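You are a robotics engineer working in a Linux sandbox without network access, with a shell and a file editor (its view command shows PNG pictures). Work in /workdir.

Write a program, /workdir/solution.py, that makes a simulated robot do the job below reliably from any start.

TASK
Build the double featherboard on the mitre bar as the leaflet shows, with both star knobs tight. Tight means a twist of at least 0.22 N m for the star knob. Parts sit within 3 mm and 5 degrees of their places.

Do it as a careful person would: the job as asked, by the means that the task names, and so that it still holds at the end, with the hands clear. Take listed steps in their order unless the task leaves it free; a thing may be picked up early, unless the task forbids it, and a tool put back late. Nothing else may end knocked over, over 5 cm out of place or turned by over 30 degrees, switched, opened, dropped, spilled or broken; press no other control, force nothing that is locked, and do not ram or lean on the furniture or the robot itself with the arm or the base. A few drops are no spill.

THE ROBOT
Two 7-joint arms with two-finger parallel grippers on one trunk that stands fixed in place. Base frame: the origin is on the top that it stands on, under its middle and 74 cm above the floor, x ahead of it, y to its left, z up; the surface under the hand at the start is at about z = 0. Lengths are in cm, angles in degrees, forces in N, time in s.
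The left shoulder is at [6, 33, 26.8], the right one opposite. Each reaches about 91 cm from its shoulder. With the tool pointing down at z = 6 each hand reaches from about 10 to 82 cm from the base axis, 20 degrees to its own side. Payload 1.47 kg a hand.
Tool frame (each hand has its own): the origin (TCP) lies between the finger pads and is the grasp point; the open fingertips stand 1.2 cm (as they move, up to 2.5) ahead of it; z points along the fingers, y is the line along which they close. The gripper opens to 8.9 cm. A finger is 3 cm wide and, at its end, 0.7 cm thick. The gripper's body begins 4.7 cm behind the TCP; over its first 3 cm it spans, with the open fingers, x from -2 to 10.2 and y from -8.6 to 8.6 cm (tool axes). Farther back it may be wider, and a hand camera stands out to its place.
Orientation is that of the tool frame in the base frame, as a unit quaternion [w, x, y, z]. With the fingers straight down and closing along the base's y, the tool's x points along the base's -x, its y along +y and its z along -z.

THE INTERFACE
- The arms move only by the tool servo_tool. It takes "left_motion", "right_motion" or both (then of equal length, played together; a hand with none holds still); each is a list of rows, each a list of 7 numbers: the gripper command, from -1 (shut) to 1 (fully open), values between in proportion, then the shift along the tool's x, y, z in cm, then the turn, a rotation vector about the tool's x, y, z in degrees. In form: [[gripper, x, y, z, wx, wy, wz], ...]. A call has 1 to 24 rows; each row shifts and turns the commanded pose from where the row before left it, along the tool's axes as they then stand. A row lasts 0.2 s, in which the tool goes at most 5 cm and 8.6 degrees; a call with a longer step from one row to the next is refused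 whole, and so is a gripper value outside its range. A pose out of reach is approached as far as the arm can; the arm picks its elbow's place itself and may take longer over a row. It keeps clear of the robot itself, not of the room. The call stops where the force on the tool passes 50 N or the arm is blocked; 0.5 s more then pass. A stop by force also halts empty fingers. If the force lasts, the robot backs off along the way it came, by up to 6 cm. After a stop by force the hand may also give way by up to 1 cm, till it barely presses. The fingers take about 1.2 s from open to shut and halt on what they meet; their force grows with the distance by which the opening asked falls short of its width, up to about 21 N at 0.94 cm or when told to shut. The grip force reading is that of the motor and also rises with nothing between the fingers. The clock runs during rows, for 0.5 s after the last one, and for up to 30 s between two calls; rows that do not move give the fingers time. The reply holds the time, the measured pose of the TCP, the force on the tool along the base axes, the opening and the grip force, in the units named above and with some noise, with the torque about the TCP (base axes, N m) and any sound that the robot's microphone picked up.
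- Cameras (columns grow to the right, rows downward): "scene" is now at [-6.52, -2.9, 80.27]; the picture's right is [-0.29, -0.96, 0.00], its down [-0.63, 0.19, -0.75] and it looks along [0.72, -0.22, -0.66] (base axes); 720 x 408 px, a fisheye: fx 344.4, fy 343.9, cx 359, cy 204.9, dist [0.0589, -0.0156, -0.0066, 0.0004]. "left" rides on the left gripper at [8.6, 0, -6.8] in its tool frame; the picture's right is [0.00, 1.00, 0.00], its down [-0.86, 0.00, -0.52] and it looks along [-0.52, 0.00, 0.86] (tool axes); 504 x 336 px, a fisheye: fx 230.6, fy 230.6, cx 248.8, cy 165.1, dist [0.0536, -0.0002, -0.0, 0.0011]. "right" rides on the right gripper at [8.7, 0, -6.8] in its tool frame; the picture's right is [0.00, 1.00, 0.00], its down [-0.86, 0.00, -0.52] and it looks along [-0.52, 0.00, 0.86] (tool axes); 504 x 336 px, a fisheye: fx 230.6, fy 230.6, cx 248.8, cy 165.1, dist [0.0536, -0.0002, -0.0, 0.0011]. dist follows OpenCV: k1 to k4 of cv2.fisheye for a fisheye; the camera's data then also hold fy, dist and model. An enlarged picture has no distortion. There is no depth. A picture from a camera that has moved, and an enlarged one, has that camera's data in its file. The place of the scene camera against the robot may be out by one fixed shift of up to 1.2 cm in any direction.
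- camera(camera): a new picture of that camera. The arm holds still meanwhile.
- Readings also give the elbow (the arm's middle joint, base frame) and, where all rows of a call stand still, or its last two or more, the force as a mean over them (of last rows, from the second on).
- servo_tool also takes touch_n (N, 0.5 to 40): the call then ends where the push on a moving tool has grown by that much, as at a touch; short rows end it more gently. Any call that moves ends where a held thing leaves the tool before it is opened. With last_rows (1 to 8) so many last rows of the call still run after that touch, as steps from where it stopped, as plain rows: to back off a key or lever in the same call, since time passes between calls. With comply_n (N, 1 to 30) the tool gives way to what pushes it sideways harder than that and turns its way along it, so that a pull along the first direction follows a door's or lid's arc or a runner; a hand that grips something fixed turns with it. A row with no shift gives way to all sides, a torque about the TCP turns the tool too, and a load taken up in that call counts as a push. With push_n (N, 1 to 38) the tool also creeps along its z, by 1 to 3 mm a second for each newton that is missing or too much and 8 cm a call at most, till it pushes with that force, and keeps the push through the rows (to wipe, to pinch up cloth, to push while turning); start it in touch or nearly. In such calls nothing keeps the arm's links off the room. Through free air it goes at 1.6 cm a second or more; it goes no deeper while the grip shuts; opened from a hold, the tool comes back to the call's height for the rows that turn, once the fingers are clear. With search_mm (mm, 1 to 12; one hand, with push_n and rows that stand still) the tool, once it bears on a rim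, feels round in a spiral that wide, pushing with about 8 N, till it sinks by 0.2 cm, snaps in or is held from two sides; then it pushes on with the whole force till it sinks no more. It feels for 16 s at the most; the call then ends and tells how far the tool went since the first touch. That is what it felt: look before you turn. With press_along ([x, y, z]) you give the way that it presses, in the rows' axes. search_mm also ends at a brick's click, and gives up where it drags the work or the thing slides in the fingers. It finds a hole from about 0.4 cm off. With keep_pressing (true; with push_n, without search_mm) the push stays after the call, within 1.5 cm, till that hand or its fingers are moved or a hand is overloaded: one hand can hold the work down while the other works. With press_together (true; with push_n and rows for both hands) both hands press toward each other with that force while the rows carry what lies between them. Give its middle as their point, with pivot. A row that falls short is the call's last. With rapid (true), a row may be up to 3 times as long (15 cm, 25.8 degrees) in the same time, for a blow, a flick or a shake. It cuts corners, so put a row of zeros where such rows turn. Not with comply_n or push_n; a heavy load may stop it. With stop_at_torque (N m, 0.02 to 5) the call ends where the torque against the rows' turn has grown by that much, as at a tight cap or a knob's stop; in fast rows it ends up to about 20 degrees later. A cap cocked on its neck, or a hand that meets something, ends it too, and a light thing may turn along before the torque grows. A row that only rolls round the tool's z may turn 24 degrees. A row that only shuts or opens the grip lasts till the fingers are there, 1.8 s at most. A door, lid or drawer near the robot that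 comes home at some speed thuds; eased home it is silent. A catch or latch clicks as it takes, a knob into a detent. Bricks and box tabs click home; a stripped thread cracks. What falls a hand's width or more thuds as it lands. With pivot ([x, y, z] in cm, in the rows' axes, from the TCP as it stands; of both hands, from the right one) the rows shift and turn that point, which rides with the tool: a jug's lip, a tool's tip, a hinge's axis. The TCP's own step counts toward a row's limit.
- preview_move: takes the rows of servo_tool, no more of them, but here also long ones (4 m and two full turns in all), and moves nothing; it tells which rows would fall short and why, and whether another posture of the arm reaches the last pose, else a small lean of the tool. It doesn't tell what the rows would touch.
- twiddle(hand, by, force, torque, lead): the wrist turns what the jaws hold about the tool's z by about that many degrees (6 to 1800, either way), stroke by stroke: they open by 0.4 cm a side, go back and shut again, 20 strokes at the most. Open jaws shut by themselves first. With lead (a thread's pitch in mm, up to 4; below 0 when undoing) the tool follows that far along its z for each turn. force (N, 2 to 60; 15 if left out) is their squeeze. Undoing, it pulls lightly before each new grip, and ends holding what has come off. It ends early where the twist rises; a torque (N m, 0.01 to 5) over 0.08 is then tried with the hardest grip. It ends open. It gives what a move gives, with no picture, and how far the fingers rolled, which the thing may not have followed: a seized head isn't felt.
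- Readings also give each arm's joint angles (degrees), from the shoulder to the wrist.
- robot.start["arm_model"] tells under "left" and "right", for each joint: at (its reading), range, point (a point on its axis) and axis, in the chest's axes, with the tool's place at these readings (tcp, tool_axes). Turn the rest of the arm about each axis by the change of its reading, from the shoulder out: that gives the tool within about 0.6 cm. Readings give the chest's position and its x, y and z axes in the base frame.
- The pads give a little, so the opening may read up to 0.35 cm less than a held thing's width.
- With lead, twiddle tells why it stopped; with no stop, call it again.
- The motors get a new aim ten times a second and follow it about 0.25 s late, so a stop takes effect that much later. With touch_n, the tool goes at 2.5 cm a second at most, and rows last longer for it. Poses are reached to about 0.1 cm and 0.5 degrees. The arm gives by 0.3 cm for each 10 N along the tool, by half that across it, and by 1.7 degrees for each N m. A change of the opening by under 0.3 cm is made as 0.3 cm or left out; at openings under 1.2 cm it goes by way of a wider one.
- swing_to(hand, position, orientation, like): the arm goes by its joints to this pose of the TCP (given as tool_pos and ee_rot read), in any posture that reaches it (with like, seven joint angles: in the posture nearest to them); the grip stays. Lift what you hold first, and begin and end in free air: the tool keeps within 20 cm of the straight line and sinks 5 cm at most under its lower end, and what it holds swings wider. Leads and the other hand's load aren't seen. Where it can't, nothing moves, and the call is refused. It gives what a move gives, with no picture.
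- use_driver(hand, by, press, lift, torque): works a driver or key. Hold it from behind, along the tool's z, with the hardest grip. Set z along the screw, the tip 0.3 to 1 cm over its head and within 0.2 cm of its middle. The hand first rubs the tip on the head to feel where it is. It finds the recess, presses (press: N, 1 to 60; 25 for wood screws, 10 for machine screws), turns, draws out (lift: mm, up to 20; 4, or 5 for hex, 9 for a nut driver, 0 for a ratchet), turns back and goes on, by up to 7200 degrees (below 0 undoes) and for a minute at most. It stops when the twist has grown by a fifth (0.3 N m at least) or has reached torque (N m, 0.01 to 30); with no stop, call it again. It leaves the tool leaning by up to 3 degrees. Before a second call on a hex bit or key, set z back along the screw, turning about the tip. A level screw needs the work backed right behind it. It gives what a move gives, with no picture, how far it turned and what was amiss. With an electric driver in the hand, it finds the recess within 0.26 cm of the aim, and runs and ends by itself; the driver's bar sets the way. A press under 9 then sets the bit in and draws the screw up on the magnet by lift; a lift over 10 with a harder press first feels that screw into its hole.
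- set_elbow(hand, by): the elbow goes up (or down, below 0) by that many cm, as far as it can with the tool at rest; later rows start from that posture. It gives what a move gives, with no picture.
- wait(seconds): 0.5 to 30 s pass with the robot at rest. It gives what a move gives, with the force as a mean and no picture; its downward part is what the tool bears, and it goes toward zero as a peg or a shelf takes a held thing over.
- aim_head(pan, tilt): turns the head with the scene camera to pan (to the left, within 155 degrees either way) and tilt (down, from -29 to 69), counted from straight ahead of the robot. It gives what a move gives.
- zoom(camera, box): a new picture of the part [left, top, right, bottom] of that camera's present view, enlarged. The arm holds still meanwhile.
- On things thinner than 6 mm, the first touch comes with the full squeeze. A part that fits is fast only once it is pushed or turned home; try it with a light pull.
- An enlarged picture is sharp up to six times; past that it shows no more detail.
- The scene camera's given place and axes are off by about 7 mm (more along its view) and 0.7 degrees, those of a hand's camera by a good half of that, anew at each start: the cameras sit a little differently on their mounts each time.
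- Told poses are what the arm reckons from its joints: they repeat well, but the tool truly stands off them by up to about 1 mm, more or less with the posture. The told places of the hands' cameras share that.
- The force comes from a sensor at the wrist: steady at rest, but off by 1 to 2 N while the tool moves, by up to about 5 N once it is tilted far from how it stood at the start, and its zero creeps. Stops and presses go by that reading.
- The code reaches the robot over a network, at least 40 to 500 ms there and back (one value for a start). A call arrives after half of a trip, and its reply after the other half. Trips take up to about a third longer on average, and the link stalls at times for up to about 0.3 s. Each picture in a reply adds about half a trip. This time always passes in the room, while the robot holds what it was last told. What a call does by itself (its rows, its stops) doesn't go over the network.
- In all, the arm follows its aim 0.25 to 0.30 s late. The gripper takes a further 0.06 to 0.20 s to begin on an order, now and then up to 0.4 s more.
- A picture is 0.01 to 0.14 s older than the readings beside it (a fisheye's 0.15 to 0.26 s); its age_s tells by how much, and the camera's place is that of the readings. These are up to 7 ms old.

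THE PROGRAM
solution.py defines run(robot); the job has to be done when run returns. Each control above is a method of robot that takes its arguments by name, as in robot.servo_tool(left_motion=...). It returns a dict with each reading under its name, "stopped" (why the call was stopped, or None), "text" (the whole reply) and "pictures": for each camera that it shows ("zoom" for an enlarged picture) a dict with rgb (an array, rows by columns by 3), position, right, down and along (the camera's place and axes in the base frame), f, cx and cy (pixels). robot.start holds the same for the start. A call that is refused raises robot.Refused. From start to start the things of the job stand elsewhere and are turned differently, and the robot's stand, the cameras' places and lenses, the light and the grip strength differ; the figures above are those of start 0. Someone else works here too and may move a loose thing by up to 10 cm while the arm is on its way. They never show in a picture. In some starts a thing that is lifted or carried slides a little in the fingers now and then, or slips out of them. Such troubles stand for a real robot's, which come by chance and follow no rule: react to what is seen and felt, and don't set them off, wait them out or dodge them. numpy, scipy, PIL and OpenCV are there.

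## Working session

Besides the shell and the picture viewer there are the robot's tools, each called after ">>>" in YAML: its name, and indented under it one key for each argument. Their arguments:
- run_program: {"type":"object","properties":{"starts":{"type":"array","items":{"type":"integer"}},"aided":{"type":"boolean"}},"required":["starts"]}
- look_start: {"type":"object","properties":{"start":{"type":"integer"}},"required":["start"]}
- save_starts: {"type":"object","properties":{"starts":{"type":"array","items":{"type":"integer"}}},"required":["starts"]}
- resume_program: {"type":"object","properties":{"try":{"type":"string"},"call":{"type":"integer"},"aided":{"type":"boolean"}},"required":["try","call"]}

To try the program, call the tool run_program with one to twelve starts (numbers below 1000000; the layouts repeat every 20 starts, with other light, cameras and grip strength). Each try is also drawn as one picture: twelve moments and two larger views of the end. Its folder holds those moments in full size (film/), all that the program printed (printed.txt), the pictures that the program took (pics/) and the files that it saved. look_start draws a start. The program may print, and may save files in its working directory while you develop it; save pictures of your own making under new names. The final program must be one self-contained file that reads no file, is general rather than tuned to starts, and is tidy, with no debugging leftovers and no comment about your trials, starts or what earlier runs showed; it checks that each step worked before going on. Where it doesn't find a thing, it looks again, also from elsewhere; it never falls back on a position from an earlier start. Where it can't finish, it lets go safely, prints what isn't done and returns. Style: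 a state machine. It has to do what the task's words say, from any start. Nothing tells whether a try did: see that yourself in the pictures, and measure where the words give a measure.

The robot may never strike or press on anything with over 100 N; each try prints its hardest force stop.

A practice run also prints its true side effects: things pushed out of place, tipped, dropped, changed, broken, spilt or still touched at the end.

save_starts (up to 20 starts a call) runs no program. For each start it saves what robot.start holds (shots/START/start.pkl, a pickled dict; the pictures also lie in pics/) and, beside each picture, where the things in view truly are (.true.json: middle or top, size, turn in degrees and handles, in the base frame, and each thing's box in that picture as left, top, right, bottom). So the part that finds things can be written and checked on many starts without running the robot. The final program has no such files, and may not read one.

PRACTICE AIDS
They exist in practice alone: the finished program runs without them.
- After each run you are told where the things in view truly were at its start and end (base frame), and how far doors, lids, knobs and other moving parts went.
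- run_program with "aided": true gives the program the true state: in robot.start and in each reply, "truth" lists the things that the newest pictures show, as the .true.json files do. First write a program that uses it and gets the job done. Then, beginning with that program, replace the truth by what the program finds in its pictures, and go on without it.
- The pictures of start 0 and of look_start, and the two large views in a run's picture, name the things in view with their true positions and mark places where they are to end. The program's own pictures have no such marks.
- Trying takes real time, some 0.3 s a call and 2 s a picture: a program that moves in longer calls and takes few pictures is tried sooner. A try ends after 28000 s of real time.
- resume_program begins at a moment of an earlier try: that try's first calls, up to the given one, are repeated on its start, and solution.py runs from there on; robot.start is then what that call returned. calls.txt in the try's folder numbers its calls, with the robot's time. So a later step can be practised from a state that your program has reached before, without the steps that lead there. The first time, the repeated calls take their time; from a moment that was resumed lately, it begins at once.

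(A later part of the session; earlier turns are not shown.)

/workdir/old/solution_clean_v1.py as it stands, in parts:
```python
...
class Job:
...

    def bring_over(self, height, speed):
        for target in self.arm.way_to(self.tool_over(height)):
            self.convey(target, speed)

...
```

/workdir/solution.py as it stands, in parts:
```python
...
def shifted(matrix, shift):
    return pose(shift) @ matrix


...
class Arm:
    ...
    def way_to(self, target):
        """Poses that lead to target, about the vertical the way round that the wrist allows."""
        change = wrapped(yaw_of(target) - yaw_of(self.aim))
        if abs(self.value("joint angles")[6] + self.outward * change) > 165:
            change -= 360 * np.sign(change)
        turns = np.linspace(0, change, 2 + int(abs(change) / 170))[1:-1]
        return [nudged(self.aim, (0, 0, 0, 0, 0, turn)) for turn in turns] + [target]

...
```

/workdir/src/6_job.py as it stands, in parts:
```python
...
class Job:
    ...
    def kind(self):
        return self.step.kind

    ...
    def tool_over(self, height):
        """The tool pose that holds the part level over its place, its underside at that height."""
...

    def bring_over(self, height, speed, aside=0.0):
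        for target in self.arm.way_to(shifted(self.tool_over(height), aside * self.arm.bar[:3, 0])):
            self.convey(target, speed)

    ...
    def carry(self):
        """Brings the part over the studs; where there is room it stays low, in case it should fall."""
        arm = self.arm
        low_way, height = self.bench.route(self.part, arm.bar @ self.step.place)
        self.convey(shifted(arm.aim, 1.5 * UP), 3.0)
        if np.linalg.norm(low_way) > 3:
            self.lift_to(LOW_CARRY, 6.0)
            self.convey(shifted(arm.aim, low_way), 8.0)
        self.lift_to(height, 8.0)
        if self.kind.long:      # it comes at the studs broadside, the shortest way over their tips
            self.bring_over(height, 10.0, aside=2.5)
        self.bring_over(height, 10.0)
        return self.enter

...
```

```bash
cd /workdir && cat dev/build.sh && cat src/4_arm.py && cat src/5_bench.py
```

```text
#!/bin/bash
# build.sh            -> clean solution.py
# build.sh dev [run/job_N.pkl|-] [faults.py] -> with logging tail, resume state and faults
cd /workdir; cat src/[0-9]_*.py > solution.py; cp solution.py dev/sol.py
[ -n "$1" ] && cat dev/tail.py >> solution.py
if [ -n "$2" ] && [ "$2" != "-" ]; then python3 -c "
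import sys,zlib,base64,re
print('_RESUME=(%s,%r)'%(re.search(r'job_(\d+)',sys.argv[1]).group(1),base64.b64encode(zlib.compress(open(sys.argv[1],'rb').read())).decode()))" "$2" >> solution.py; fi
[ -n "$3" ] && cat "$3" >> solution.py
python3 -m py_compile solution.py && python3 -m pyflakes dev/sol.py 2>/dev/null; true
# ---------------------------------------------------------------- the arms

TRAVEL_Z = 20.0
CLEAR_Z = 15.0      # with the TCP this high, the fingers are over everything on the board
FULL_OPENING = 8.88
WRIST_LENGTH = 30.0
ELBOW_LIMIT = 26.0
JOINT_MARGINS = np.array([8, 8, 8, 5, 8, 8, 8])


class Setback(Exception):
    """A step did not work out; the state machine looks again and retries."""


def fingertips(opening):
    """How far the fingertips stand ahead of the TCP."""
    return float(np.interp(opening, (0, 2.4, 3.6, 4.4, 5.6, 7.1, 8.9),
                           (2.38, 2.47, 2.40, 2.33, 2.12, 1.80, 1.18)))


def finger_corners(tool, opening):
    return apply(tool, [(x, y * (opening / 2 + 0.7), fingertips(opening))
                        for x in (-1.5, 1.5) for y in (-1, 1)])


def hand_clearance(tool, opening, obstacles):
    """The least distance between the gripper and the points in obstacles."""
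    tip, half = fingertips(opening), opening / 2
    boxes = (((-1.5, half, tip - 1.6), (1.5, half + 0.8, tip)),
             ((-1.5, half, tip - 4.0), (1.5, half + 1.8, tip - 1.6)),
             ((-1.5, half, -4.7), (1.5, half + 4.2, tip - 4.0)),
             ((-2.5, 0.0, -12.0), (2.5, 8.6, -4.7)),
             ((-5.5, 0.0, -30.0), (5.5, 6.0, -10.0)),
             ((6.5, 0.0, -12.0), (10.4, 2.0, -4.7)))
    points = apply(inverse(tool), obstacles)
    points[:, 1] = np.abs(points[:, 1])
    gaps = [np.maximum(low - points, points - high) for low, high in boxes]
    return min(float((np.linalg.norm(np.maximum(gap, 0), axis=1) + np.minimum(gap.max(1), 0)).min())
               for gap in gaps)


class Arm:
    """One arm with its gripper and camera. aim follows the pose that it was last sent to."""

    def __init__(self, robot, side):
        self.robot, self.side = robot, side
        self.outward = 1.0 if side == "left" else -1.0
        self.reading = robot.start
        self.model = robot.start["arm_model"][side]
        self.chest = frame(np.array(robot.start["chest axes"]).T, robot.start["chest position"])
        self.lens = View(robot.start["pictures"][side])
        self.camera = inverse(self.tool) @ self.lens.told
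        self.mount = np.eye(4)
        self.aim = self.tool
        self.command = 1.0
        self.still = False
        self.bumps = 0
        self.bar = None

    def value(self, name):
        return np.array(self.reading[f"{self.side}_{name}"], float)

    @property
    def tool(self):
        w, x, y, z = self.value("ee_rot")
        return frame(Rotation.from_quat([x, y, z, w]).as_matrix(), self.value("tool_pos"))

    @property
    def opening(self):
        return float(self.value("gripper_width"))

    def holds(self, kind):
        return self.command < -0.9 and -0.4 < self.opening - kind.width < (0.6 if kind is KNOB else 0.2)

    def loaded(self):
        """Whether anything at all is between the shut fingers."""
        if self.command > -0.9:
            return False
        self.rest(3)    # ends at once if the part has just left the fingers
        self.rest(5)
        return self.opening > 0.2

    def call(self, control, **arguments):
        self.still = False
        self.reading = getattr(self.robot, control)(**arguments)
        self.bumps += "blocked" in (self.reading["stopped"] or "")
        return self.reading["stopped"]

    def servo(self, rows, **options):
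        rows = [[self.command, *map(float, row)] for row in rows]
        return self.call("servo_tool", **{f"{self.side}_motion": rows}, **options)

    def rest(self, rows=2):
        self.servo(np.zeros((rows, 6)))
        self.still = True

    def jaws(self, opening):
        command = float(np.clip(2 * opening / FULL_OPENING - 1, -1, 1))
        if command != self.command or abs(self.opening - opening) > 0.4:
            self.command = command
            self.rest(1)

    def twiddle(self, **arguments):
        stopped = self.call("twiddle", hand=self.side, **arguments)
        self.aim = self.tool
        self.command = -1.0 if self.value("finger_force") > 5 else 2 * self.opening / FULL_OPENING - 1
        return stopped

    def move(self, target, speed=15.0, **options):
        """Goes to target in a straight line; returns why it stopped short, if it did."""
        start = self.aim
        shift, turn = target[:3, 3] - start[:3, 3], turn_of(inverse(start) @ target)
        count = int(np.ceil(max(np.linalg.norm(shift) / (0.2 * speed), np.linalg.norm(turn) / 8, 1)))
        rows = [np.r_[shift @ (start @ pose(turn=turn * i / count))[:3, :3], turn] / count
                for i in range(count)]
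        for first in range(0, count, 24):
            stopped = self.servo(rows[first:first + 24], **options)
            if stopped:
                share = (self.tool[:3, 3] - start[:3, 3]) @ shift / max(shift @ shift, 1e-6)
                self.aim = shifted(start, share * shift) @ pose(turn=np.clip(share, 0, 1) * turn)
                self.follow_tool(0.0)
                return stopped
        self.aim = target
        self.follow_tool(0.0 if options else 0.25)
        return None

    def follow_tool(self, gain):
        """Keeps aim true: it follows the readings slowly, and at once if they are far off."""
        step = np.r_[self.tool[:3, 3] - self.aim[:3, 3], turn_of(self.tool @ inverse(self.aim))]
        lost = np.linalg.norm(step[:3]) > 0.6 or np.linalg.norm(step[3:]) > 2.0
        self.aim = nudged(self.aim, step * (1.0 if lost else gain))

    def go(self, target, speed=15.0):
        """A move through free air."""
        stopped = self.move(target, speed)
        if stopped or np.linalg.norm(self.tool[:3, 3] - target[:3, 3]) > 0.6:
            raise Setback(f"the {self.side} arm fell short: {stopped or 'out of reach'}")

    def way_to(self, target):
        """Poses that lead to target, about the vertical the way round that the wrist allows."""
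        change = wrapped(yaw_of(target) - yaw_of(self.aim))
        if abs(self.value("joint angles")[6] + self.outward * change) > 165:
            change -= 360 * np.sign(change)
        turns = np.linspace(0, change, 2 + int(abs(change) / 170))[1:-1]
        return [nudged(self.aim, (0, 0, 0, 0, 0, turn)) for turn in turns] + [target]

    def rise(self, z, speed=12.0):
        if self.aim[2, 3] < z - 0.1:
            self.move(at_height(self.aim, z), speed)

    def chain(self, angles):
        """The tool's pose and the elbow's position at these joint angles."""
        model, links = self.model, [self.chest]
        for point, axis, change in zip(model["point"], model["axis"], angles - np.array(model["at"])):
            links.append(links[-1] @ turned_about(point, np.multiply(axis, change)))
        return (links[7] @ frame(np.array(model["tool_axes"]).T, model["tcp"]),
                apply(links[3], model["point"][3]))

    def posture(self, target):
        """Joint angles for target with the elbow up and inboard, or None if out of reach."""
        def misses(angles):
            tool, elbow = self.chain(angles)
            return np.r_[tool[:3, 3] - target[:3, 3], turn_of(inverse(tool) @ target),
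                         0.1 * max(0.0, self.outward * elbow[1] - ELBOW_LIMIT),
                         0.002 * angles[2] + 0.1 * max(0.0, angles[2] - 45)]

        reach = target[:3, 3] - apply(self.chest, self.model["point"][0])
        bearing = -self.outward * np.degrees(np.arctan2(reach[1], reach[0]))
        roll = wrapped(bearing + self.outward * yaw_of(target) + 180)
        limits = np.array(self.model["range"]) + JOINT_MARGINS[:, None] * (1, -1)
        start = np.clip([bearing, 0, 10, 130, 0, 55, roll], limits[:, 0] + 1, limits[:, 1] - 1)
        result = least_squares(misses, start, bounds=limits.T, ftol=1e-4, max_nfev=40)
        return result.x if np.abs(result.fun[:6]).max() < 0.2 and result.x[3] > 45 else None

    def reaches(self, target):
        return all(self.posture(at) is not None for at in (target, at_height(target, TRAVEL_Z)))

    def swing(self, target):
        """Goes to target with the elbow kept inboard; in a straight line if the swing is refused."""
        angles = self.posture(target)
        if angles is None:
            raise Setback(f"the {self.side} arm does not reach there")
        x, y, z, w = Rotation.from_matrix(target[:3, :3]).as_quat()
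        try:
            stopped = self.call("swing_to", hand=self.side, position=target[:3, 3].tolist(),
                                orientation=[w, x, y, z], like=angles.tolist())
        except self.robot.Refused:
            for waypoint in self.way_to(target):
                self.go(waypoint)
            return
        self.aim = self.tool if stopped else target
        self.follow_tool(0.25)
        if stopped:
            raise Setback(f"the {self.side} arm's swing was stopped: {stopped}")

    def travel(self, target):
        """Takes the hand up, over and down to target."""
        way = np.linalg.norm(target[:3, 3] - self.aim[:3, 3])
        turn = angle_between(self.aim, target)
        if way < 6 and turn < 20 and min(target[2, 3], self.aim[2, 3]) > CLEAR_Z:
            if way > 0.3 or turn > 1:
                self.go(target)
            return
        self.rise(TRAVEL_Z)
        self.swing(at_height(target, max(TRAVEL_Z, target[2, 3])))
        if target[2, 3] < TRAVEL_Z:
            self.go(target)

    def look(self, points, margin=0.5):
        """An enlarged picture of the points and what lies within margin of them."""
        if not self.still:
            self.rest()
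        around = np.vstack([np.eye(3), -np.eye(3)]) * margin
        points = (np.asarray(points)[:, None] + around).reshape(-1, 3)
        box = zoom_box(self.lens, self.tool @ self.camera @ self.mount, points)
        return View(self.robot.zoom(camera=self.side, box=box)["pictures"]["zoom"], self.mount)


class Head:
    """The scene camera."""

    def __init__(self, robot):
        self.robot = robot
        self.mount = np.eye(4)
        self.lens = None

    def turn(self, pan, tilt):
        self.robot.aim_head(pan=pan, tilt=tilt)
        self.lens = View(self.robot.camera(camera="scene")["pictures"]["scene"])

    def look(self, box):
        frame_box = zoom_box(self.lens, self.lens.told @ self.mount, box_corners(box))
        return View(self.robot.zoom(camera="scene", box=frame_box)["pictures"]["zoom"], self.mount)


# ---------------------------------------------------------------- the bench

BOARD = (-10.0, -39.0, 22.0, 39.0)      # the kit board, from the bar in its cradle
LOW_CARRY = BOARD_TOP + 4.3
STUD_TIP = BOARD_TOP + STUD_TOP
MAX_TILT = 35.0                         # a part that leans more has to be stood up first
MAX_LEAN = 62.0                         # leaning more, the wrist would meet the board
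MAX_OVERHANG = 0.45                     # fingertips farther below a part would meet the stack too soon


@dataclass
class Grasp:
    tool: np.ndarray
    opening: float

    @property
    def near(self):
        return self.tool @ pose((0, 0, -3.5))

    @property
    def over(self):
        return at_height(self.near, TRAVEL_Z)

    def clearance_on_way(self, obstacles):
        down = np.linspace(self.over[:3, 3], self.near[:3, 3], 12)
        way = np.vstack([down, np.linspace(self.near[:3, 3], self.tool[:3, 3], 4)]) - self.tool[:3, 3]
        return hand_clearance(self.tool, self.opening, (obstacles - way[:, None]).reshape(-1, 3))

    def resembles(self, other):
        return apart(self.tool, other.tool) < 1.5 and angle_between(self.tool, other.tool) < 25


def holds_on(part, best_yaw):
    """Ways to take a part: the fingertips' pose, a point that they must pass, and a cost."""
    kind, place = part.kind, part.place
    tilt = tilt_of(place)
    if tilt <= MAX_TILT:
        first = 90 if kind.period else best_yaw - yaw_of(place)
        yaws = first + np.arange(0, 360, min(kind.period, 180) or 15)
        offsets = (0, 0.9, -0.9, 2.5, -2.5) if kind.long else (0, 0.9, -0.9)
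        for yaw, lean, offset in product(yaws, (0, 10, -10, 20, -20), offsets):
            tips = pointing_down((kind.grip_x, 0, kind.grip_z), yaw) @ leaning(lean) @ pose((offset, 0, 0))
            yield place @ tips, apply(place, (kind.grip_x, 0, kind.height)), abs(lean) / 60 + abs(offset) / 6
        return
    if tilt > 180 - MAX_TILT:
        yaws = yaw_of(place) + 90 + np.arange(0, 360, kind.period or 30)
    else:
        heading = np.degrees(np.arctan2(-place[1, 2], -place[0, 2]))
        yaws = (heading, heading + 180) if kind.reversible else (heading,)
    for yaw, ease in product(yaws, (0, 10, 20, 30)):
        lean = ease - np.clip(tilt - MAX_LEAN, 0, 20)
        yield pointing_down(part.middle, yaw) @ leaning(lean) @ pose((0.6, 0, 0.7)), part.middle, ease / 30


class Bench:
    """What is known to lie where, and where that leaves room for a hand."""

    def __init__(self):
        self.bar = None
        self.todo = leaflet_steps()
        self.fitted = []
        self.loose = []
        self.stands = []
        self.last_seen = {}
        self.false_leads = []
        self.failed_grasps = []

    def work_yaw(self, arm):
        """The fingers close across the bar, with the camera on the inner side."""
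        return yaw_of(self.bar) + 90 * arm.outward

    def halves(self):
        x, y = self.bar[:2, 3]
        return [(x + BOARD[0] - 5, y + low, x + BOARD[2] + 2, y + low + 48) for low in (-45, -3)]

    def stack(self):
        return [Sighting(step.kind, self.bar @ step.place, 1.0) for step in self.fitted]

    def floors_in(self, box):
        """The heights to which a part may have fallen, each with its share of box."""
        yield BOARD_TOP, box
        for hull in (apply(one.place, one.kind.hull) for one in self.stack() if one.kind.long):
            low, high = np.maximum(box[:2], hull.min(0)[:2]), np.minimum(box[2:], hull.max(0)[:2])
            if all(low < high):
                yield hull[:, 2].max(), (*low, *high)

    def loose_in(self, view, kinds, box, fallen=False):
        """The parts of these kinds that show in box and are neither look-alikes nor fitted."""
        alike = {step.kind for step in self.todo if any(step.kind.resembles(kind) for kind in kinds)}
        found = [one for kind in alike
                 for one in sightings(view, kind, box, BOARD_TOP + np.array(kind.rests))]
        for kind, (height, share) in product(kinds, self.floors_in(box) if fallen else ()):
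            found += strays(view, kind, share, height, self.floor_under)
        found = [one for one in found if not any(map(one.agrees_with, self.false_leads))]
        return [one for one in distinct(view, found) if one.kind in kinds and not any(
            one.kind.resembles(other.kind) and seem_apart(view, one, other) < 1.0 for other in self.stack())]

    def add(self, found):
        self.loose += [one for one in found if not any(
            other.kind is one.kind and apart(one.place, other.place) < 2 for other in self.loose)]

    def note_fall(self, part):
        """Expects a part that left the fingers to lie right below, and puts it first in line."""
        part.place = level(*part.place[:2, 3], self.floor_under(part.middle), yaw_of(part.place))
        part.match = part.tint = 1.0
        self.last_seen[part.kind], self.false_leads = part.place, []

    def add_stand(self, part):
        if part.flat and abs(part.place[2, 3] - BOARD_TOP - part.kind.rests[0]) < 0.1:
            self.stands += [apply(part.place, outline[:, :3]) for outline in part.kind.stand]

    def floor_under(self, point):
        """The height of what lies highest there: the stack, the kit board or the table."""
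        x, y, _ = apply(inverse(self.bar), point)
        tops = [BOARD_TOP + step.seat + step.kind.height for step in self.fitted
                if step.kind.long and step.kind.covers(x, y)]
        return max(tops, default=BOARD_TOP if BOARD[0] < x < BOARD[2] and BOARD[1] < y < BOARD[3] else 0.0)

    def obstacles(self, part):
        """Points on the cradle, the studs, the stands and all parts but this one."""
        points = [polygon(rectangle(2.9, 12.0), 0.8, 0.4)]
        points += [segment((0, y, 0), (0, y, STUD_TOP), 0.4) for y in STUDS]
        if part.kind.lowest(part.place) < BOARD_TOP - 0.8:
            points.append(polygon([BOARD[:2], BOARD[2:0:-1], BOARD[2:], BOARD[::3]], 0.0, 0.5))
        return np.vstack([apply(self.bar, np.vstack(points)[:, :3]), *self.stands] + [
            apply(one.place, one.kind.solid) for one in self.stack() + self.loose if one is not part])

    def within_reach(self, arm, tool):
        """Whether the arm gets there with its wrist kept off the leaflet and whatever stands beside."""
        x, y, _ = apply(inverse(self.bar) @ tool, (0, 0, -WRIST_LENGTH))
        return x < BOARD[2] and abs(y) < BOARD[3] + 12 and arm.reaches(tool)

    def view_of(self, arm, part):
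        """A pose from which the hand's camera sees the part, as near as may be to that of the grasp."""
        with suppress(Setback):
            return self.grasp_for(arm, part).over
        return pointing_down((*part.middle[:2], TRAVEL_Z + 3), self.work_yaw(arm))

    def grasp_for(self, arm, part):
        """The grasp within reach that has a good hold and leaves the most room round the hand."""
        kind, best_yaw = part.kind, self.work_yaw(arm)
        floor = min(self.floor_under(part.middle), kind.lowest(part.place) + 0.3) + 0.05
        deepest = max(floor, kind.lowest(part.place) - MAX_OVERHANG)
        obstacles = self.obstacles(part)
        obstacles = obstacles[obstacles[:, 2] > floor]
        closest = obstacles[np.argsort(np.linalg.norm(obstacles - part.middle, axis=1))[:900]]
        options = []
        for (tips, point, cost), extra in product(holds_on(part, best_yaw), (1.6, 0.9)):
            tool, opening = tips @ pose((0, 0, -fingertips(kind.width))), kind.width + extra
            lowest = min(finger_corners(tool, gap)[:, 2].min() for gap in (kind.width, opening))
            grasp = Grasp(shifted(tool, max(deepest - lowest, 0) * UP), opening)
            overlap = fingertips(kind.width) - apply(inverse(grasp.tool), point)[2]
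            room = hand_clearance(grasp.tool, opening, closest)
            if overlap > 0.12 and room > 0:
                cost += abs(wrapped(yaw_of(tool) - best_yaw)) / 400 - min(room, 0.6)
                cost += 0.5 * sum(map(grasp.resembles, self.failed_grasps))
                if kind is WASHER:    # pinched where it overhangs, it flips away
                    cost += 0.5 * any(self.floor_under(part.middle + side * tool[:3, 1]) < floor - 0.4
                                      for side in (-1.3, 1.3))
                options.append((cost - min(overlap, 0.5) - extra / 7, grasp))
        for _, grasp in sorted(options, key=lambda option: option[0]):
            if grasp.clearance_on_way(obstacles) > 0 and self.within_reach(arm, grasp.tool):
                return grasp
        raise Setback(f"the {arm.side} hand cannot get at the {kind.name}")

    def route(self, part, goal):
        """How far a part can be carried low on its way to goal, and the height that clears the rest."""
        obstacles = self.obstacles(part)
        way = np.linspace((0, 0), goal[:2, 3] - part.place[:2, 3], 20)
        gaps = np.linalg.norm(part.place[:2, 3] + way[:, None] - obstacles[:, :2], axis=2)
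        heights = ((gaps < part.kind.radius + 5) * obstacles[:, 2]).max(1) + 1.4
        low = max(np.argmax(heights > LOW_CARRY) - 1, 0)
        return np.r_[way[low], 0], max(heights.max(), STUD_TIP + 1.5)

    def rest_for(self, arm, part, grip):
        """The tool pose that puts a held part on a free spot, as upright as the hand can lean."""
        kind, obstacles = part.kind, self.obstacles(part)
        lean = np.degrees(np.arctan2(grip[0, 2], -grip[2, 2]))
        lean = np.clip(wrapped(lean - 50, 180 if kind.reversible else 360) + 50, -20, MAX_LEAN)
        spots = apply(self.bar, [(x, y, 0) for x in np.arange(BOARD[0] + 4, BOARD[2] - 3, 2.0)
                                 for y in np.arange(BOARD[1] + 4, BOARD[3] - 3, 2.0)])
        for point in sorted(spots, key=lambda point: np.linalg.norm(point - part.middle)):
            for turn in (0,) if kind.long else (0, 30, -30, 60, -60):
                tool = pointing_down((0, 0, 0), self.work_yaw(arm) + turn) @ leaning(lean)
                anchor = np.r_[apply(tool @ grip, kind.middle)[:2], kind.lowest(tool @ grip)]
                tool = shifted(tool, point - anchor)
                hull = apply(tool @ grip, kind.hull[::3])
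                if (all(self.floor_under(corner) == BOARD_TOP for corner in hull)
                        and np.linalg.norm(hull[:, None, :2] - obstacles[:, :2], axis=2).min() > 2.0
                        and hand_clearance(tool, kind.width + 1.6, obstacles) > 0.8
                        and self.within_reach(arm, tool)):
                    return tool
        raise Setback(f"there is no free spot for the {kind.name}")
```

```bash
cd /workdir/dev && python3 - <<'E'
import re
p='/workdir/src/6_job.py'
s=open(p).read()
old1='''    def bring_over(self, height, speed, aside=0.0):
        for target in self.arm.way_to(shifted(self.tool_over(height), aside * self.arm.bar[:3, 0])):
'''
new1='''    def bring_over(self, height, speed):
        for target in self.arm.way_to(self.tool_over(height)):
'''
old2='''        if self.kind.long:      # it comes at the studs broadside, the shortest way over their tips
            self.bring_over(height, 10.0, aside=2.5)
'''
assert old1 in s and old2 in s
s=s.replace(old1,new1).replace(old2,'')
open(p,'w').write(s)
E
cd /workdir && dev/build.sh && diff old/solution_clean_v1.py solution.py; awk 'length>110' solution.py | wc -l; wc -l solution.py; cp solution.py old/solution_clean_v2.py
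```

```text
703c703
<     if tilt_of(free) > (3 if kind.long else 10) or abs(free[2, 3] - rest) > 0.35:
---
>     if tilt_of(free) > (1.5 if kind.long else 10) or abs(free[2, 3] - rest) > 0.35:
1002a1003
> MAX_OVERHANG = 0.45                     # fingertips farther below a part would meet the stack too soon
1136a1138
>         deepest = max(floor, kind.lowest(part.place) - MAX_OVERHANG)
1144c1146
<             grasp = Grasp(shifted(tool, max(floor - lowest, 0) * UP), opening)
---
>             grasp = Grasp(shifted(tool, max(deepest - lowest, 0) * UP), opening)
1349c1351,1352
<         return apart(place, self.arm.bar @ self.step.place) < 0.6 and place[2, 3] < STUD_TIP - 0.45
---
>         return (apart(place, self.arm.bar @ self.step.place) < 0.6
>                 and place[2, 3] < STUD_TIP - min(self.kind.height, 0.45))
0
1682 solution.py
```

```bash
cd /workdir && cat src/1_geometry.py src/2_shapes.py
```

```text
"""Builds the double featherboard on the mitre bar, in the order of the leaflet.

Parts are found by matching their outlines in the pictures and measured by fitting
their edges. A state machine fetches each part, lowers it over the studs, screws the
knobs tight and checks every step by sight and by feel. Lengths are in cm, angles in
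degrees, forces in N; a pose is a 4 x 4 matrix in the base frame unless said otherwise.
"""
from contextlib import suppress
from dataclasses import dataclass, replace
from functools import cached_property
from itertools import product

import cv2
import numpy as np
from scipy.optimize import least_squares
from scipy.spatial.transform import Rotation

UP = np.array([0.0, 0.0, 1.0])


# ---------------------------------------------------------------- poses

def pose(position=(0, 0, 0), turn=(0, 0, 0)):
    """The pose at a position, turned by a rotation vector."""
    matrix = np.eye(4)
    matrix[:3, :3] = Rotation.from_rotvec(np.array(turn, float), degrees=True).as_matrix()
    matrix[:3, 3] = position
    return matrix


def frame(axes, position):
    """The pose whose axes are the columns of a nearly orthonormal matrix."""
    matrix = pose(position)
    matrix[:3, :3] = Rotation.from_matrix(axes).as_matrix()
    return matrix


def level(x, y, z, yaw=0.0):
    return pose((x, y, z), (0, 0, yaw))


def pointing_down(position, yaw):
    """A tool pose with the fingers down; at yaw 0 they close along the base's y."""
    return level(*position, yaw) @ pose(turn=(0, 180, 0))


def leaning(angle):
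    """Leans a tool about the line along which it closes; above zero its camera rises."""
    return pose(turn=(0, angle, 0))


def inverse(matrix):
    return np.linalg.inv(matrix)


def apply(matrix, points):
    return np.asarray(points, float) @ matrix[:3, :3].T + matrix[:3, 3]


def shifted(matrix, shift):
    return pose(shift) @ matrix


def at_height(matrix, z):
    return shifted(matrix, (0, 0, z - matrix[2, 3]))


def nudged(matrix, step):
    """The pose shifted by step[:3] and turned about its own origin by step[3:]."""
    result = pose(turn=step[3:]) @ matrix
    result[:3, 3] = matrix[:3, 3] + step[:3]
    return result


def turned_about(point, turn):
    return pose(point, turn) @ pose(np.negative(point))


def turn_of(matrix):
    return Rotation.from_matrix(matrix[:3, :3]).as_rotvec(degrees=True)


def angle_between(a, b):
    return float(np.linalg.norm(turn_of(inverse(a) @ b)))


def yaw_of(matrix):
    return np.degrees(np.arctan2(-matrix[0, 1], matrix[1, 1]))


def tilt_of(matrix):
    return np.degrees(np.arccos(np.clip(matrix[2, 2], -1, 1)))


def wrapped(angle, period=360.0):
    return (angle + period / 2) % period - period / 2


def unit(vectors):
    return vectors / np.maximum(np.linalg.norm(vectors, axis=-1, keepdims=True), 1e-9)


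def apart(a, b):
    """The level distance between the origins of two poses."""
    return float(np.hypot(*(a[:2, 3] - b[:2, 3])))


# ---------------------------------------------------------------- the kit
# A part's origin is the middle of its underside, between its holes; y runs along the
# bar and x toward the combs' teeth.

BOARD_TOP = 2.0
BAR_THICKNESS = 0.93
STUD_TOP = 8.23
STUD_RADIUS = 0.4
STUDS = (-4.5, 4.5)


def segment(a, b, gap=0.2):
    """Points along a straight edge, each followed by the edge's direction."""
    a, b = np.array(a, float), np.array(b, float)
    count = max(1, round(np.linalg.norm(b - a) / gap))
    share = (np.arange(count)[:, None] + 0.5) / count
    return np.hstack([a + share * (b - a), np.tile(unit(b - a), (count, 1))])


def polygon(corners, z, gap=0.2):
    return np.vstack([segment((*a, z), (*b, z), gap)
                      for a, b in zip(corners, corners[1:] + corners[:1])])


def rectangle(half_x, half_y):
    return [(-half_x, -half_y), (half_x, -half_y), (half_x, half_y), (-half_x, half_y)]


def circle(radius, z, y=0.0, count=32):
    angle = np.arange(count) * 2 * np.pi / count
    cos, sin, zero = np.cos(angle), np.sin(angle), np.zeros(count)
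    return np.column_stack([radius * cos, y + radius * sin, zero + z, -sin, cos, zero])


def star_radius(angle):
    return 1.7 + 0.29 * np.cos(6 * angle)


def star(inset, z, count=96):
    """The rim of a knob's star; one of its lobes points along y."""
    angle = np.arange(count) * 2 * np.pi / count
    radius = star_radius(angle)
    points = np.column_stack([radius * np.sin(angle), radius * np.cos(angle), np.full(count, z)])
    along = unit(np.roll(points, -1, 0) - np.roll(points, 1, 0))
    return np.hstack([points - inset * np.cross(UP, along), along])


def cylinder_edges(y, radius, low, high, eye, foot=False):
    """The two flanks of an upright cylinder as seen from eye, and the near half of its foot."""
    offset = eye[:2] - (0.0, y)
    toward = np.arctan2(offset[1], offset[0])
    spread = np.arccos(min(1.0, radius / max(np.linalg.norm(offset), 1e-9)))
    edges = []
    for angle in (toward - spread, toward + spread):
        base = (radius * np.cos(angle), y + radius * np.sin(angle))
        edges.append(segment((*base, low), (*base, high), 0.12))
    if foot:
        rim = circle(radius, low, y, 48)
        edges.append(rim[(rim[:, :2] - (0.0, y)) @ unit(offset) > radius * np.cos(spread)])
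    return np.vstack(edges)


@dataclass(eq=False)
class Kind:
    """What one kind of part looks like and how it is held."""
    name: str
    height: float
    outline: list                # corners of the footprint
    top: np.ndarray              # edges that show from any side above
    face: np.ndarray             # points on the top face
    tint: tuple                  # weights on log red, green, blue: high on the part, low round it
    period: float                # turn after which it looks the same; 0 for a round part
    cylinders: tuple = ()        # y, radius, low, high and whether the foot shows
    width: float = 0.0           # between the fingers
    grip_x: float = 0.0          # middle of the grip
    grip_z: float = 0.0          # fingertips over the underside
    rests: tuple = (0.0,)        # heights over the board at which it is laid out
    stand: tuple = ()            # outlines of what it is laid out on
    tilts: tuple = (0,)          # tilts in which it may come to rest after a fall
    reversible: bool = False     # fits either way up

    def edges(self, eye):
        top = self.top
        if eye[2] < self.height and not self.long:
            top = top[(top[:, :2] @ eye[:2] > 0) & (np.hypot(top[:, 0], top[:, 1]) > 1)]
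        return np.vstack([top] + [cylinder_edges(*c[:4], eye, *c[4:]) for c in self.cylinders])

    @cached_property
    def radius(self):
        return float(np.linalg.norm(self.outline, axis=1).max())

    @property
    def long(self):
        return self.radius > 3

    @cached_property
    def hull(self):
        return np.vstack([polygon(self.outline, z, 0.4)[:, :3] for z in (0.0, self.height)])

    @cached_property
    def solid(self):
        """Points on the hull and all over the top."""
        steps = np.arange(-self.radius, self.radius, 0.5)
        top = [(x, y, self.height) for x, y in product(steps, steps) if self.covers(x, y)]
        return np.vstack([self.hull, top])

    @cached_property
    def middle(self):
        return np.array([self.grip_x, 0.0, self.height / 2])

    @cached_property
    def surround(self):
        """Points a little outside of the footprint, at the height of the top face."""
        rim = polygon(self.outline, self.face[0, 2], 0.5)
        return rim[:, :3] + 0.9 * np.cross(rim[:, 3:], UP)

    def covers(self, x, y):
        return cv2.pointPolygonTest(np.float32(self.outline), (x, y), False) > 0

    def resembles(self, other):
        return abs(self.radius - other.radius) < 0.3

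    def lowest(self, place):
        return float(apply(place, self.hull)[:, 2].min())


class Knob(Kind):
    """Its edges are rounded, so only its silhouette is crisp."""
    HUB_RADIUS, HUB_HEIGHT, FILLET = 1.0, 1.4, 0.3

    def outside(self, points):
        """About how far the points lie outside of the knob; below zero inside."""
        x, y, z = np.moveaxis(points, -1, 0)
        radius, angle = np.hypot(x, y), np.arctan2(x, y)
        side = (radius - star_radius(angle)) / np.hypot(1, np.sin(6 * angle))
        side = np.maximum(side + self.FILLET, 0)
        top = np.maximum(z - self.height + self.FILLET, 0)
        return np.minimum(np.maximum(np.hypot(side, top) - self.FILLET, self.HUB_HEIGHT - z),
                          np.maximum(radius - self.HUB_RADIUS, np.maximum(-z, z - 2.0)))

    @cached_property
    def rims(self):
        fillet = [star(self.FILLET * (1 - np.cos(angle)), self.height - self.FILLET * (1 - np.sin(angle)))
                  for angle in np.radians((10, 35, 60, 85))]
        return np.vstack(fillet + [star(0, self.HUB_HEIGHT), circle(self.HUB_RADIUS, 0, count=48)])

    @cached_property
    def hull(self):
        return self.rims[::2, :3]

    def edges(self, eye):
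        rim = star(0, 0, 384)
        facing = np.cross(rim[:, 3:], rim[:, :3] - eye)[:, 2] > 0
        flanks = [segment((x, y, self.HUB_HEIGHT), (x, y, self.height - self.FILLET), 0.15)
                  for x, y in rim[facing != np.roll(facing, 1), :2]]
        edges = np.vstack([self.rims, cylinder_edges(0, self.HUB_RADIUS, 0, self.HUB_HEIGHT, eye), *flanks])
        steps = 4.0 * np.linspace(-1, 1, 60) * np.abs(np.linspace(-1, 1, 60))
        rays = edges[:, None, :3] + steps[:, None] * unit(edges[:, :3] - eye)[:, None]
        return edges[self.outside(rays).min(1) > -0.01]


def disc(radius):
    return [tuple(point) for point in circle(radius, 0.0, count=12)[:, :2]]


def strip(half_y, xs, z):
    return np.array([(x, y, z) for x in xs for y in np.linspace(-half_y, half_y, 24)
                     if abs(abs(y) - STUDS[1]) > 0.7])


def comb(name, tint):
    corners = [(-1.6, 8.0), (-1.6, -8.0)]
    for start in np.linspace(-8.0, 7.58, 21):
        corners += [(1.4, start), (4.0, start - 1.6), (4.0, start - 1.18), (1.4, start + 0.42)]
    teeth = polygon(corners, 1.6, 0.6)
    body = polygon([(1.4, 8.0), (-1.6, 8.0), (-1.6, -8.0), (1.4, -8.0)], 1.6, 0.12)
    top = [teeth[teeth[:, 0] > 1.39], body[body[:, 0] < 1.39]]
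    top += [circle(0.465, 1.6, y, 48) for y in STUDS]
    outline = [(-1.6, -8.0), (1.4, -8.0), (4.0, -9.6), (4.0, 6.4), (1.4, 8.0), (-1.6, 8.0)]
    return Kind(name, 1.6, outline, np.vstack(top), strip(7.5, (-1.0, 0.0, 0.9), 1.6), tint, 360,
                width=5.6, grip_x=1.2, grip_z=0.15)


BAR = Kind("mitre bar", STUD_TOP, rectangle(1.5, 10.5),
           np.vstack([polygon(rectangle(1.47, 10.47), BAR_THICKNESS - 0.04, 0.25)]
                     + [circle(0.3, STUD_TOP, y) for y in STUDS]),
           strip(10.0, (-1.0, 1.0), BAR_THICKNESS), (-2.5, 0.0, 2.5), 180,
           cylinders=tuple((y, STUD_RADIUS, 1.4, STUD_TOP - 0.2) for y in STUDS))
WALNUT = comb("walnut comb", (-0.3, -1.0, -0.3))
MAPLE = comb("maple comb", (0.0, 1.0, 1.5))
STRAP = Kind("clamp strap", 0.8, rectangle(1.2, 6.5),
             np.vstack([polygon(rectangle(1.19, 6.49), 0.8, 0.15)]
                       + [circle(0.465, 0.8, y, 40) for y in STUDS]),
             strip(6.0, (-0.7, 0.0, 0.7), 0.8), (-1.0, 0.0, 1.0), 180, width=2.4, grip_z=-0.3,
             rests=(0.8, 0.0), reversible=True,
             stand=tuple(polygon([(x, y + side) for x, y in rectangle(2.2, 0.4)], 0.0)
                         for side in (-2.6, 2.6)))
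SPACER = Kind("spacer", 2.2, disc(1.3),
              np.vstack([circle(1.25, 2.2, count=64), circle(0.455, 2.2, count=40)]),
              circle(0.85, 2.2)[:, :3], (0.0, -0.8, -0.6), 0, ((0.0, 1.3, 0.05, 2.1, True),),
              width=2.6, grip_z=0.3, stand=(circle(0.35, 1.5),), tilts=(0, 90), reversible=True)
WASHER = Kind("thick washer", 0.3, disc(1.2),
              np.vstack([circle(1.15, 0.3, count=64), circle(0.445, 0.3, count=40)]),
              circle(0.8, 0.3)[:, :3], (-2.6, 0.4, 3.4), 0, ((0.0, 1.2, 0.03, 0.25, True),),
              width=2.4, grip_z=-0.4, rests=(1.2, 0.0), stand=(circle(0.7, 0.0),), tilts=(0, 25),
              reversible=True)
KNOB = Knob("star knob", 2.78, disc(2.0), star(0.03, 2.62),
            np.vstack([circle(r, 2.78, count=16)[:, :3] for r in (0.5, 1.1)]), (2.0, -2.0, 0.0), 60,
            width=3.53, grip_z=0.7, tilts=(0, 61.5, 90, 180))


def stud_tips(covered, studs):
    """What shows of the studs over a stack of that height."""
    low = min(covered + 0.15, STUD_TOP - 0.5)
    return replace(BAR, top=np.vstack([circle(0.3, STUD_TOP, y, 48) for y in studs]),
                   cylinders=tuple((y, STUD_RADIUS - 0.01, low, STUD_TOP - 0.2) for y in studs))


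@dataclass
class Step:
    """One part of the leaflet: seat is its underside over the bar's, y its place along the bar."""
    kind: Kind
    seat: float
    y: float

    @property
    def place(self):
        return pose((0, self.y, self.seat))


def leaflet_steps():
    steps, seat = [], BAR_THICKNESS
    for kind, places in ((WALNUT, (0.0,)), (SPACER, STUDS), (MAPLE, (0.0,)), (STRAP, (0.0,)),
                         (WASHER, STUDS), (KNOB, STUDS)):
        steps += [Step(kind, seat, y) for y in places]
        seat += kind.height
    return steps


# What a part may come to lie on: the table, the kit board and the long parts of the stack.
FLOORS = (0.0, BOARD_TOP, *(BOARD_TOP + s.seat + s.kind.height for s in leaflet_steps() if s.kind.long))
```

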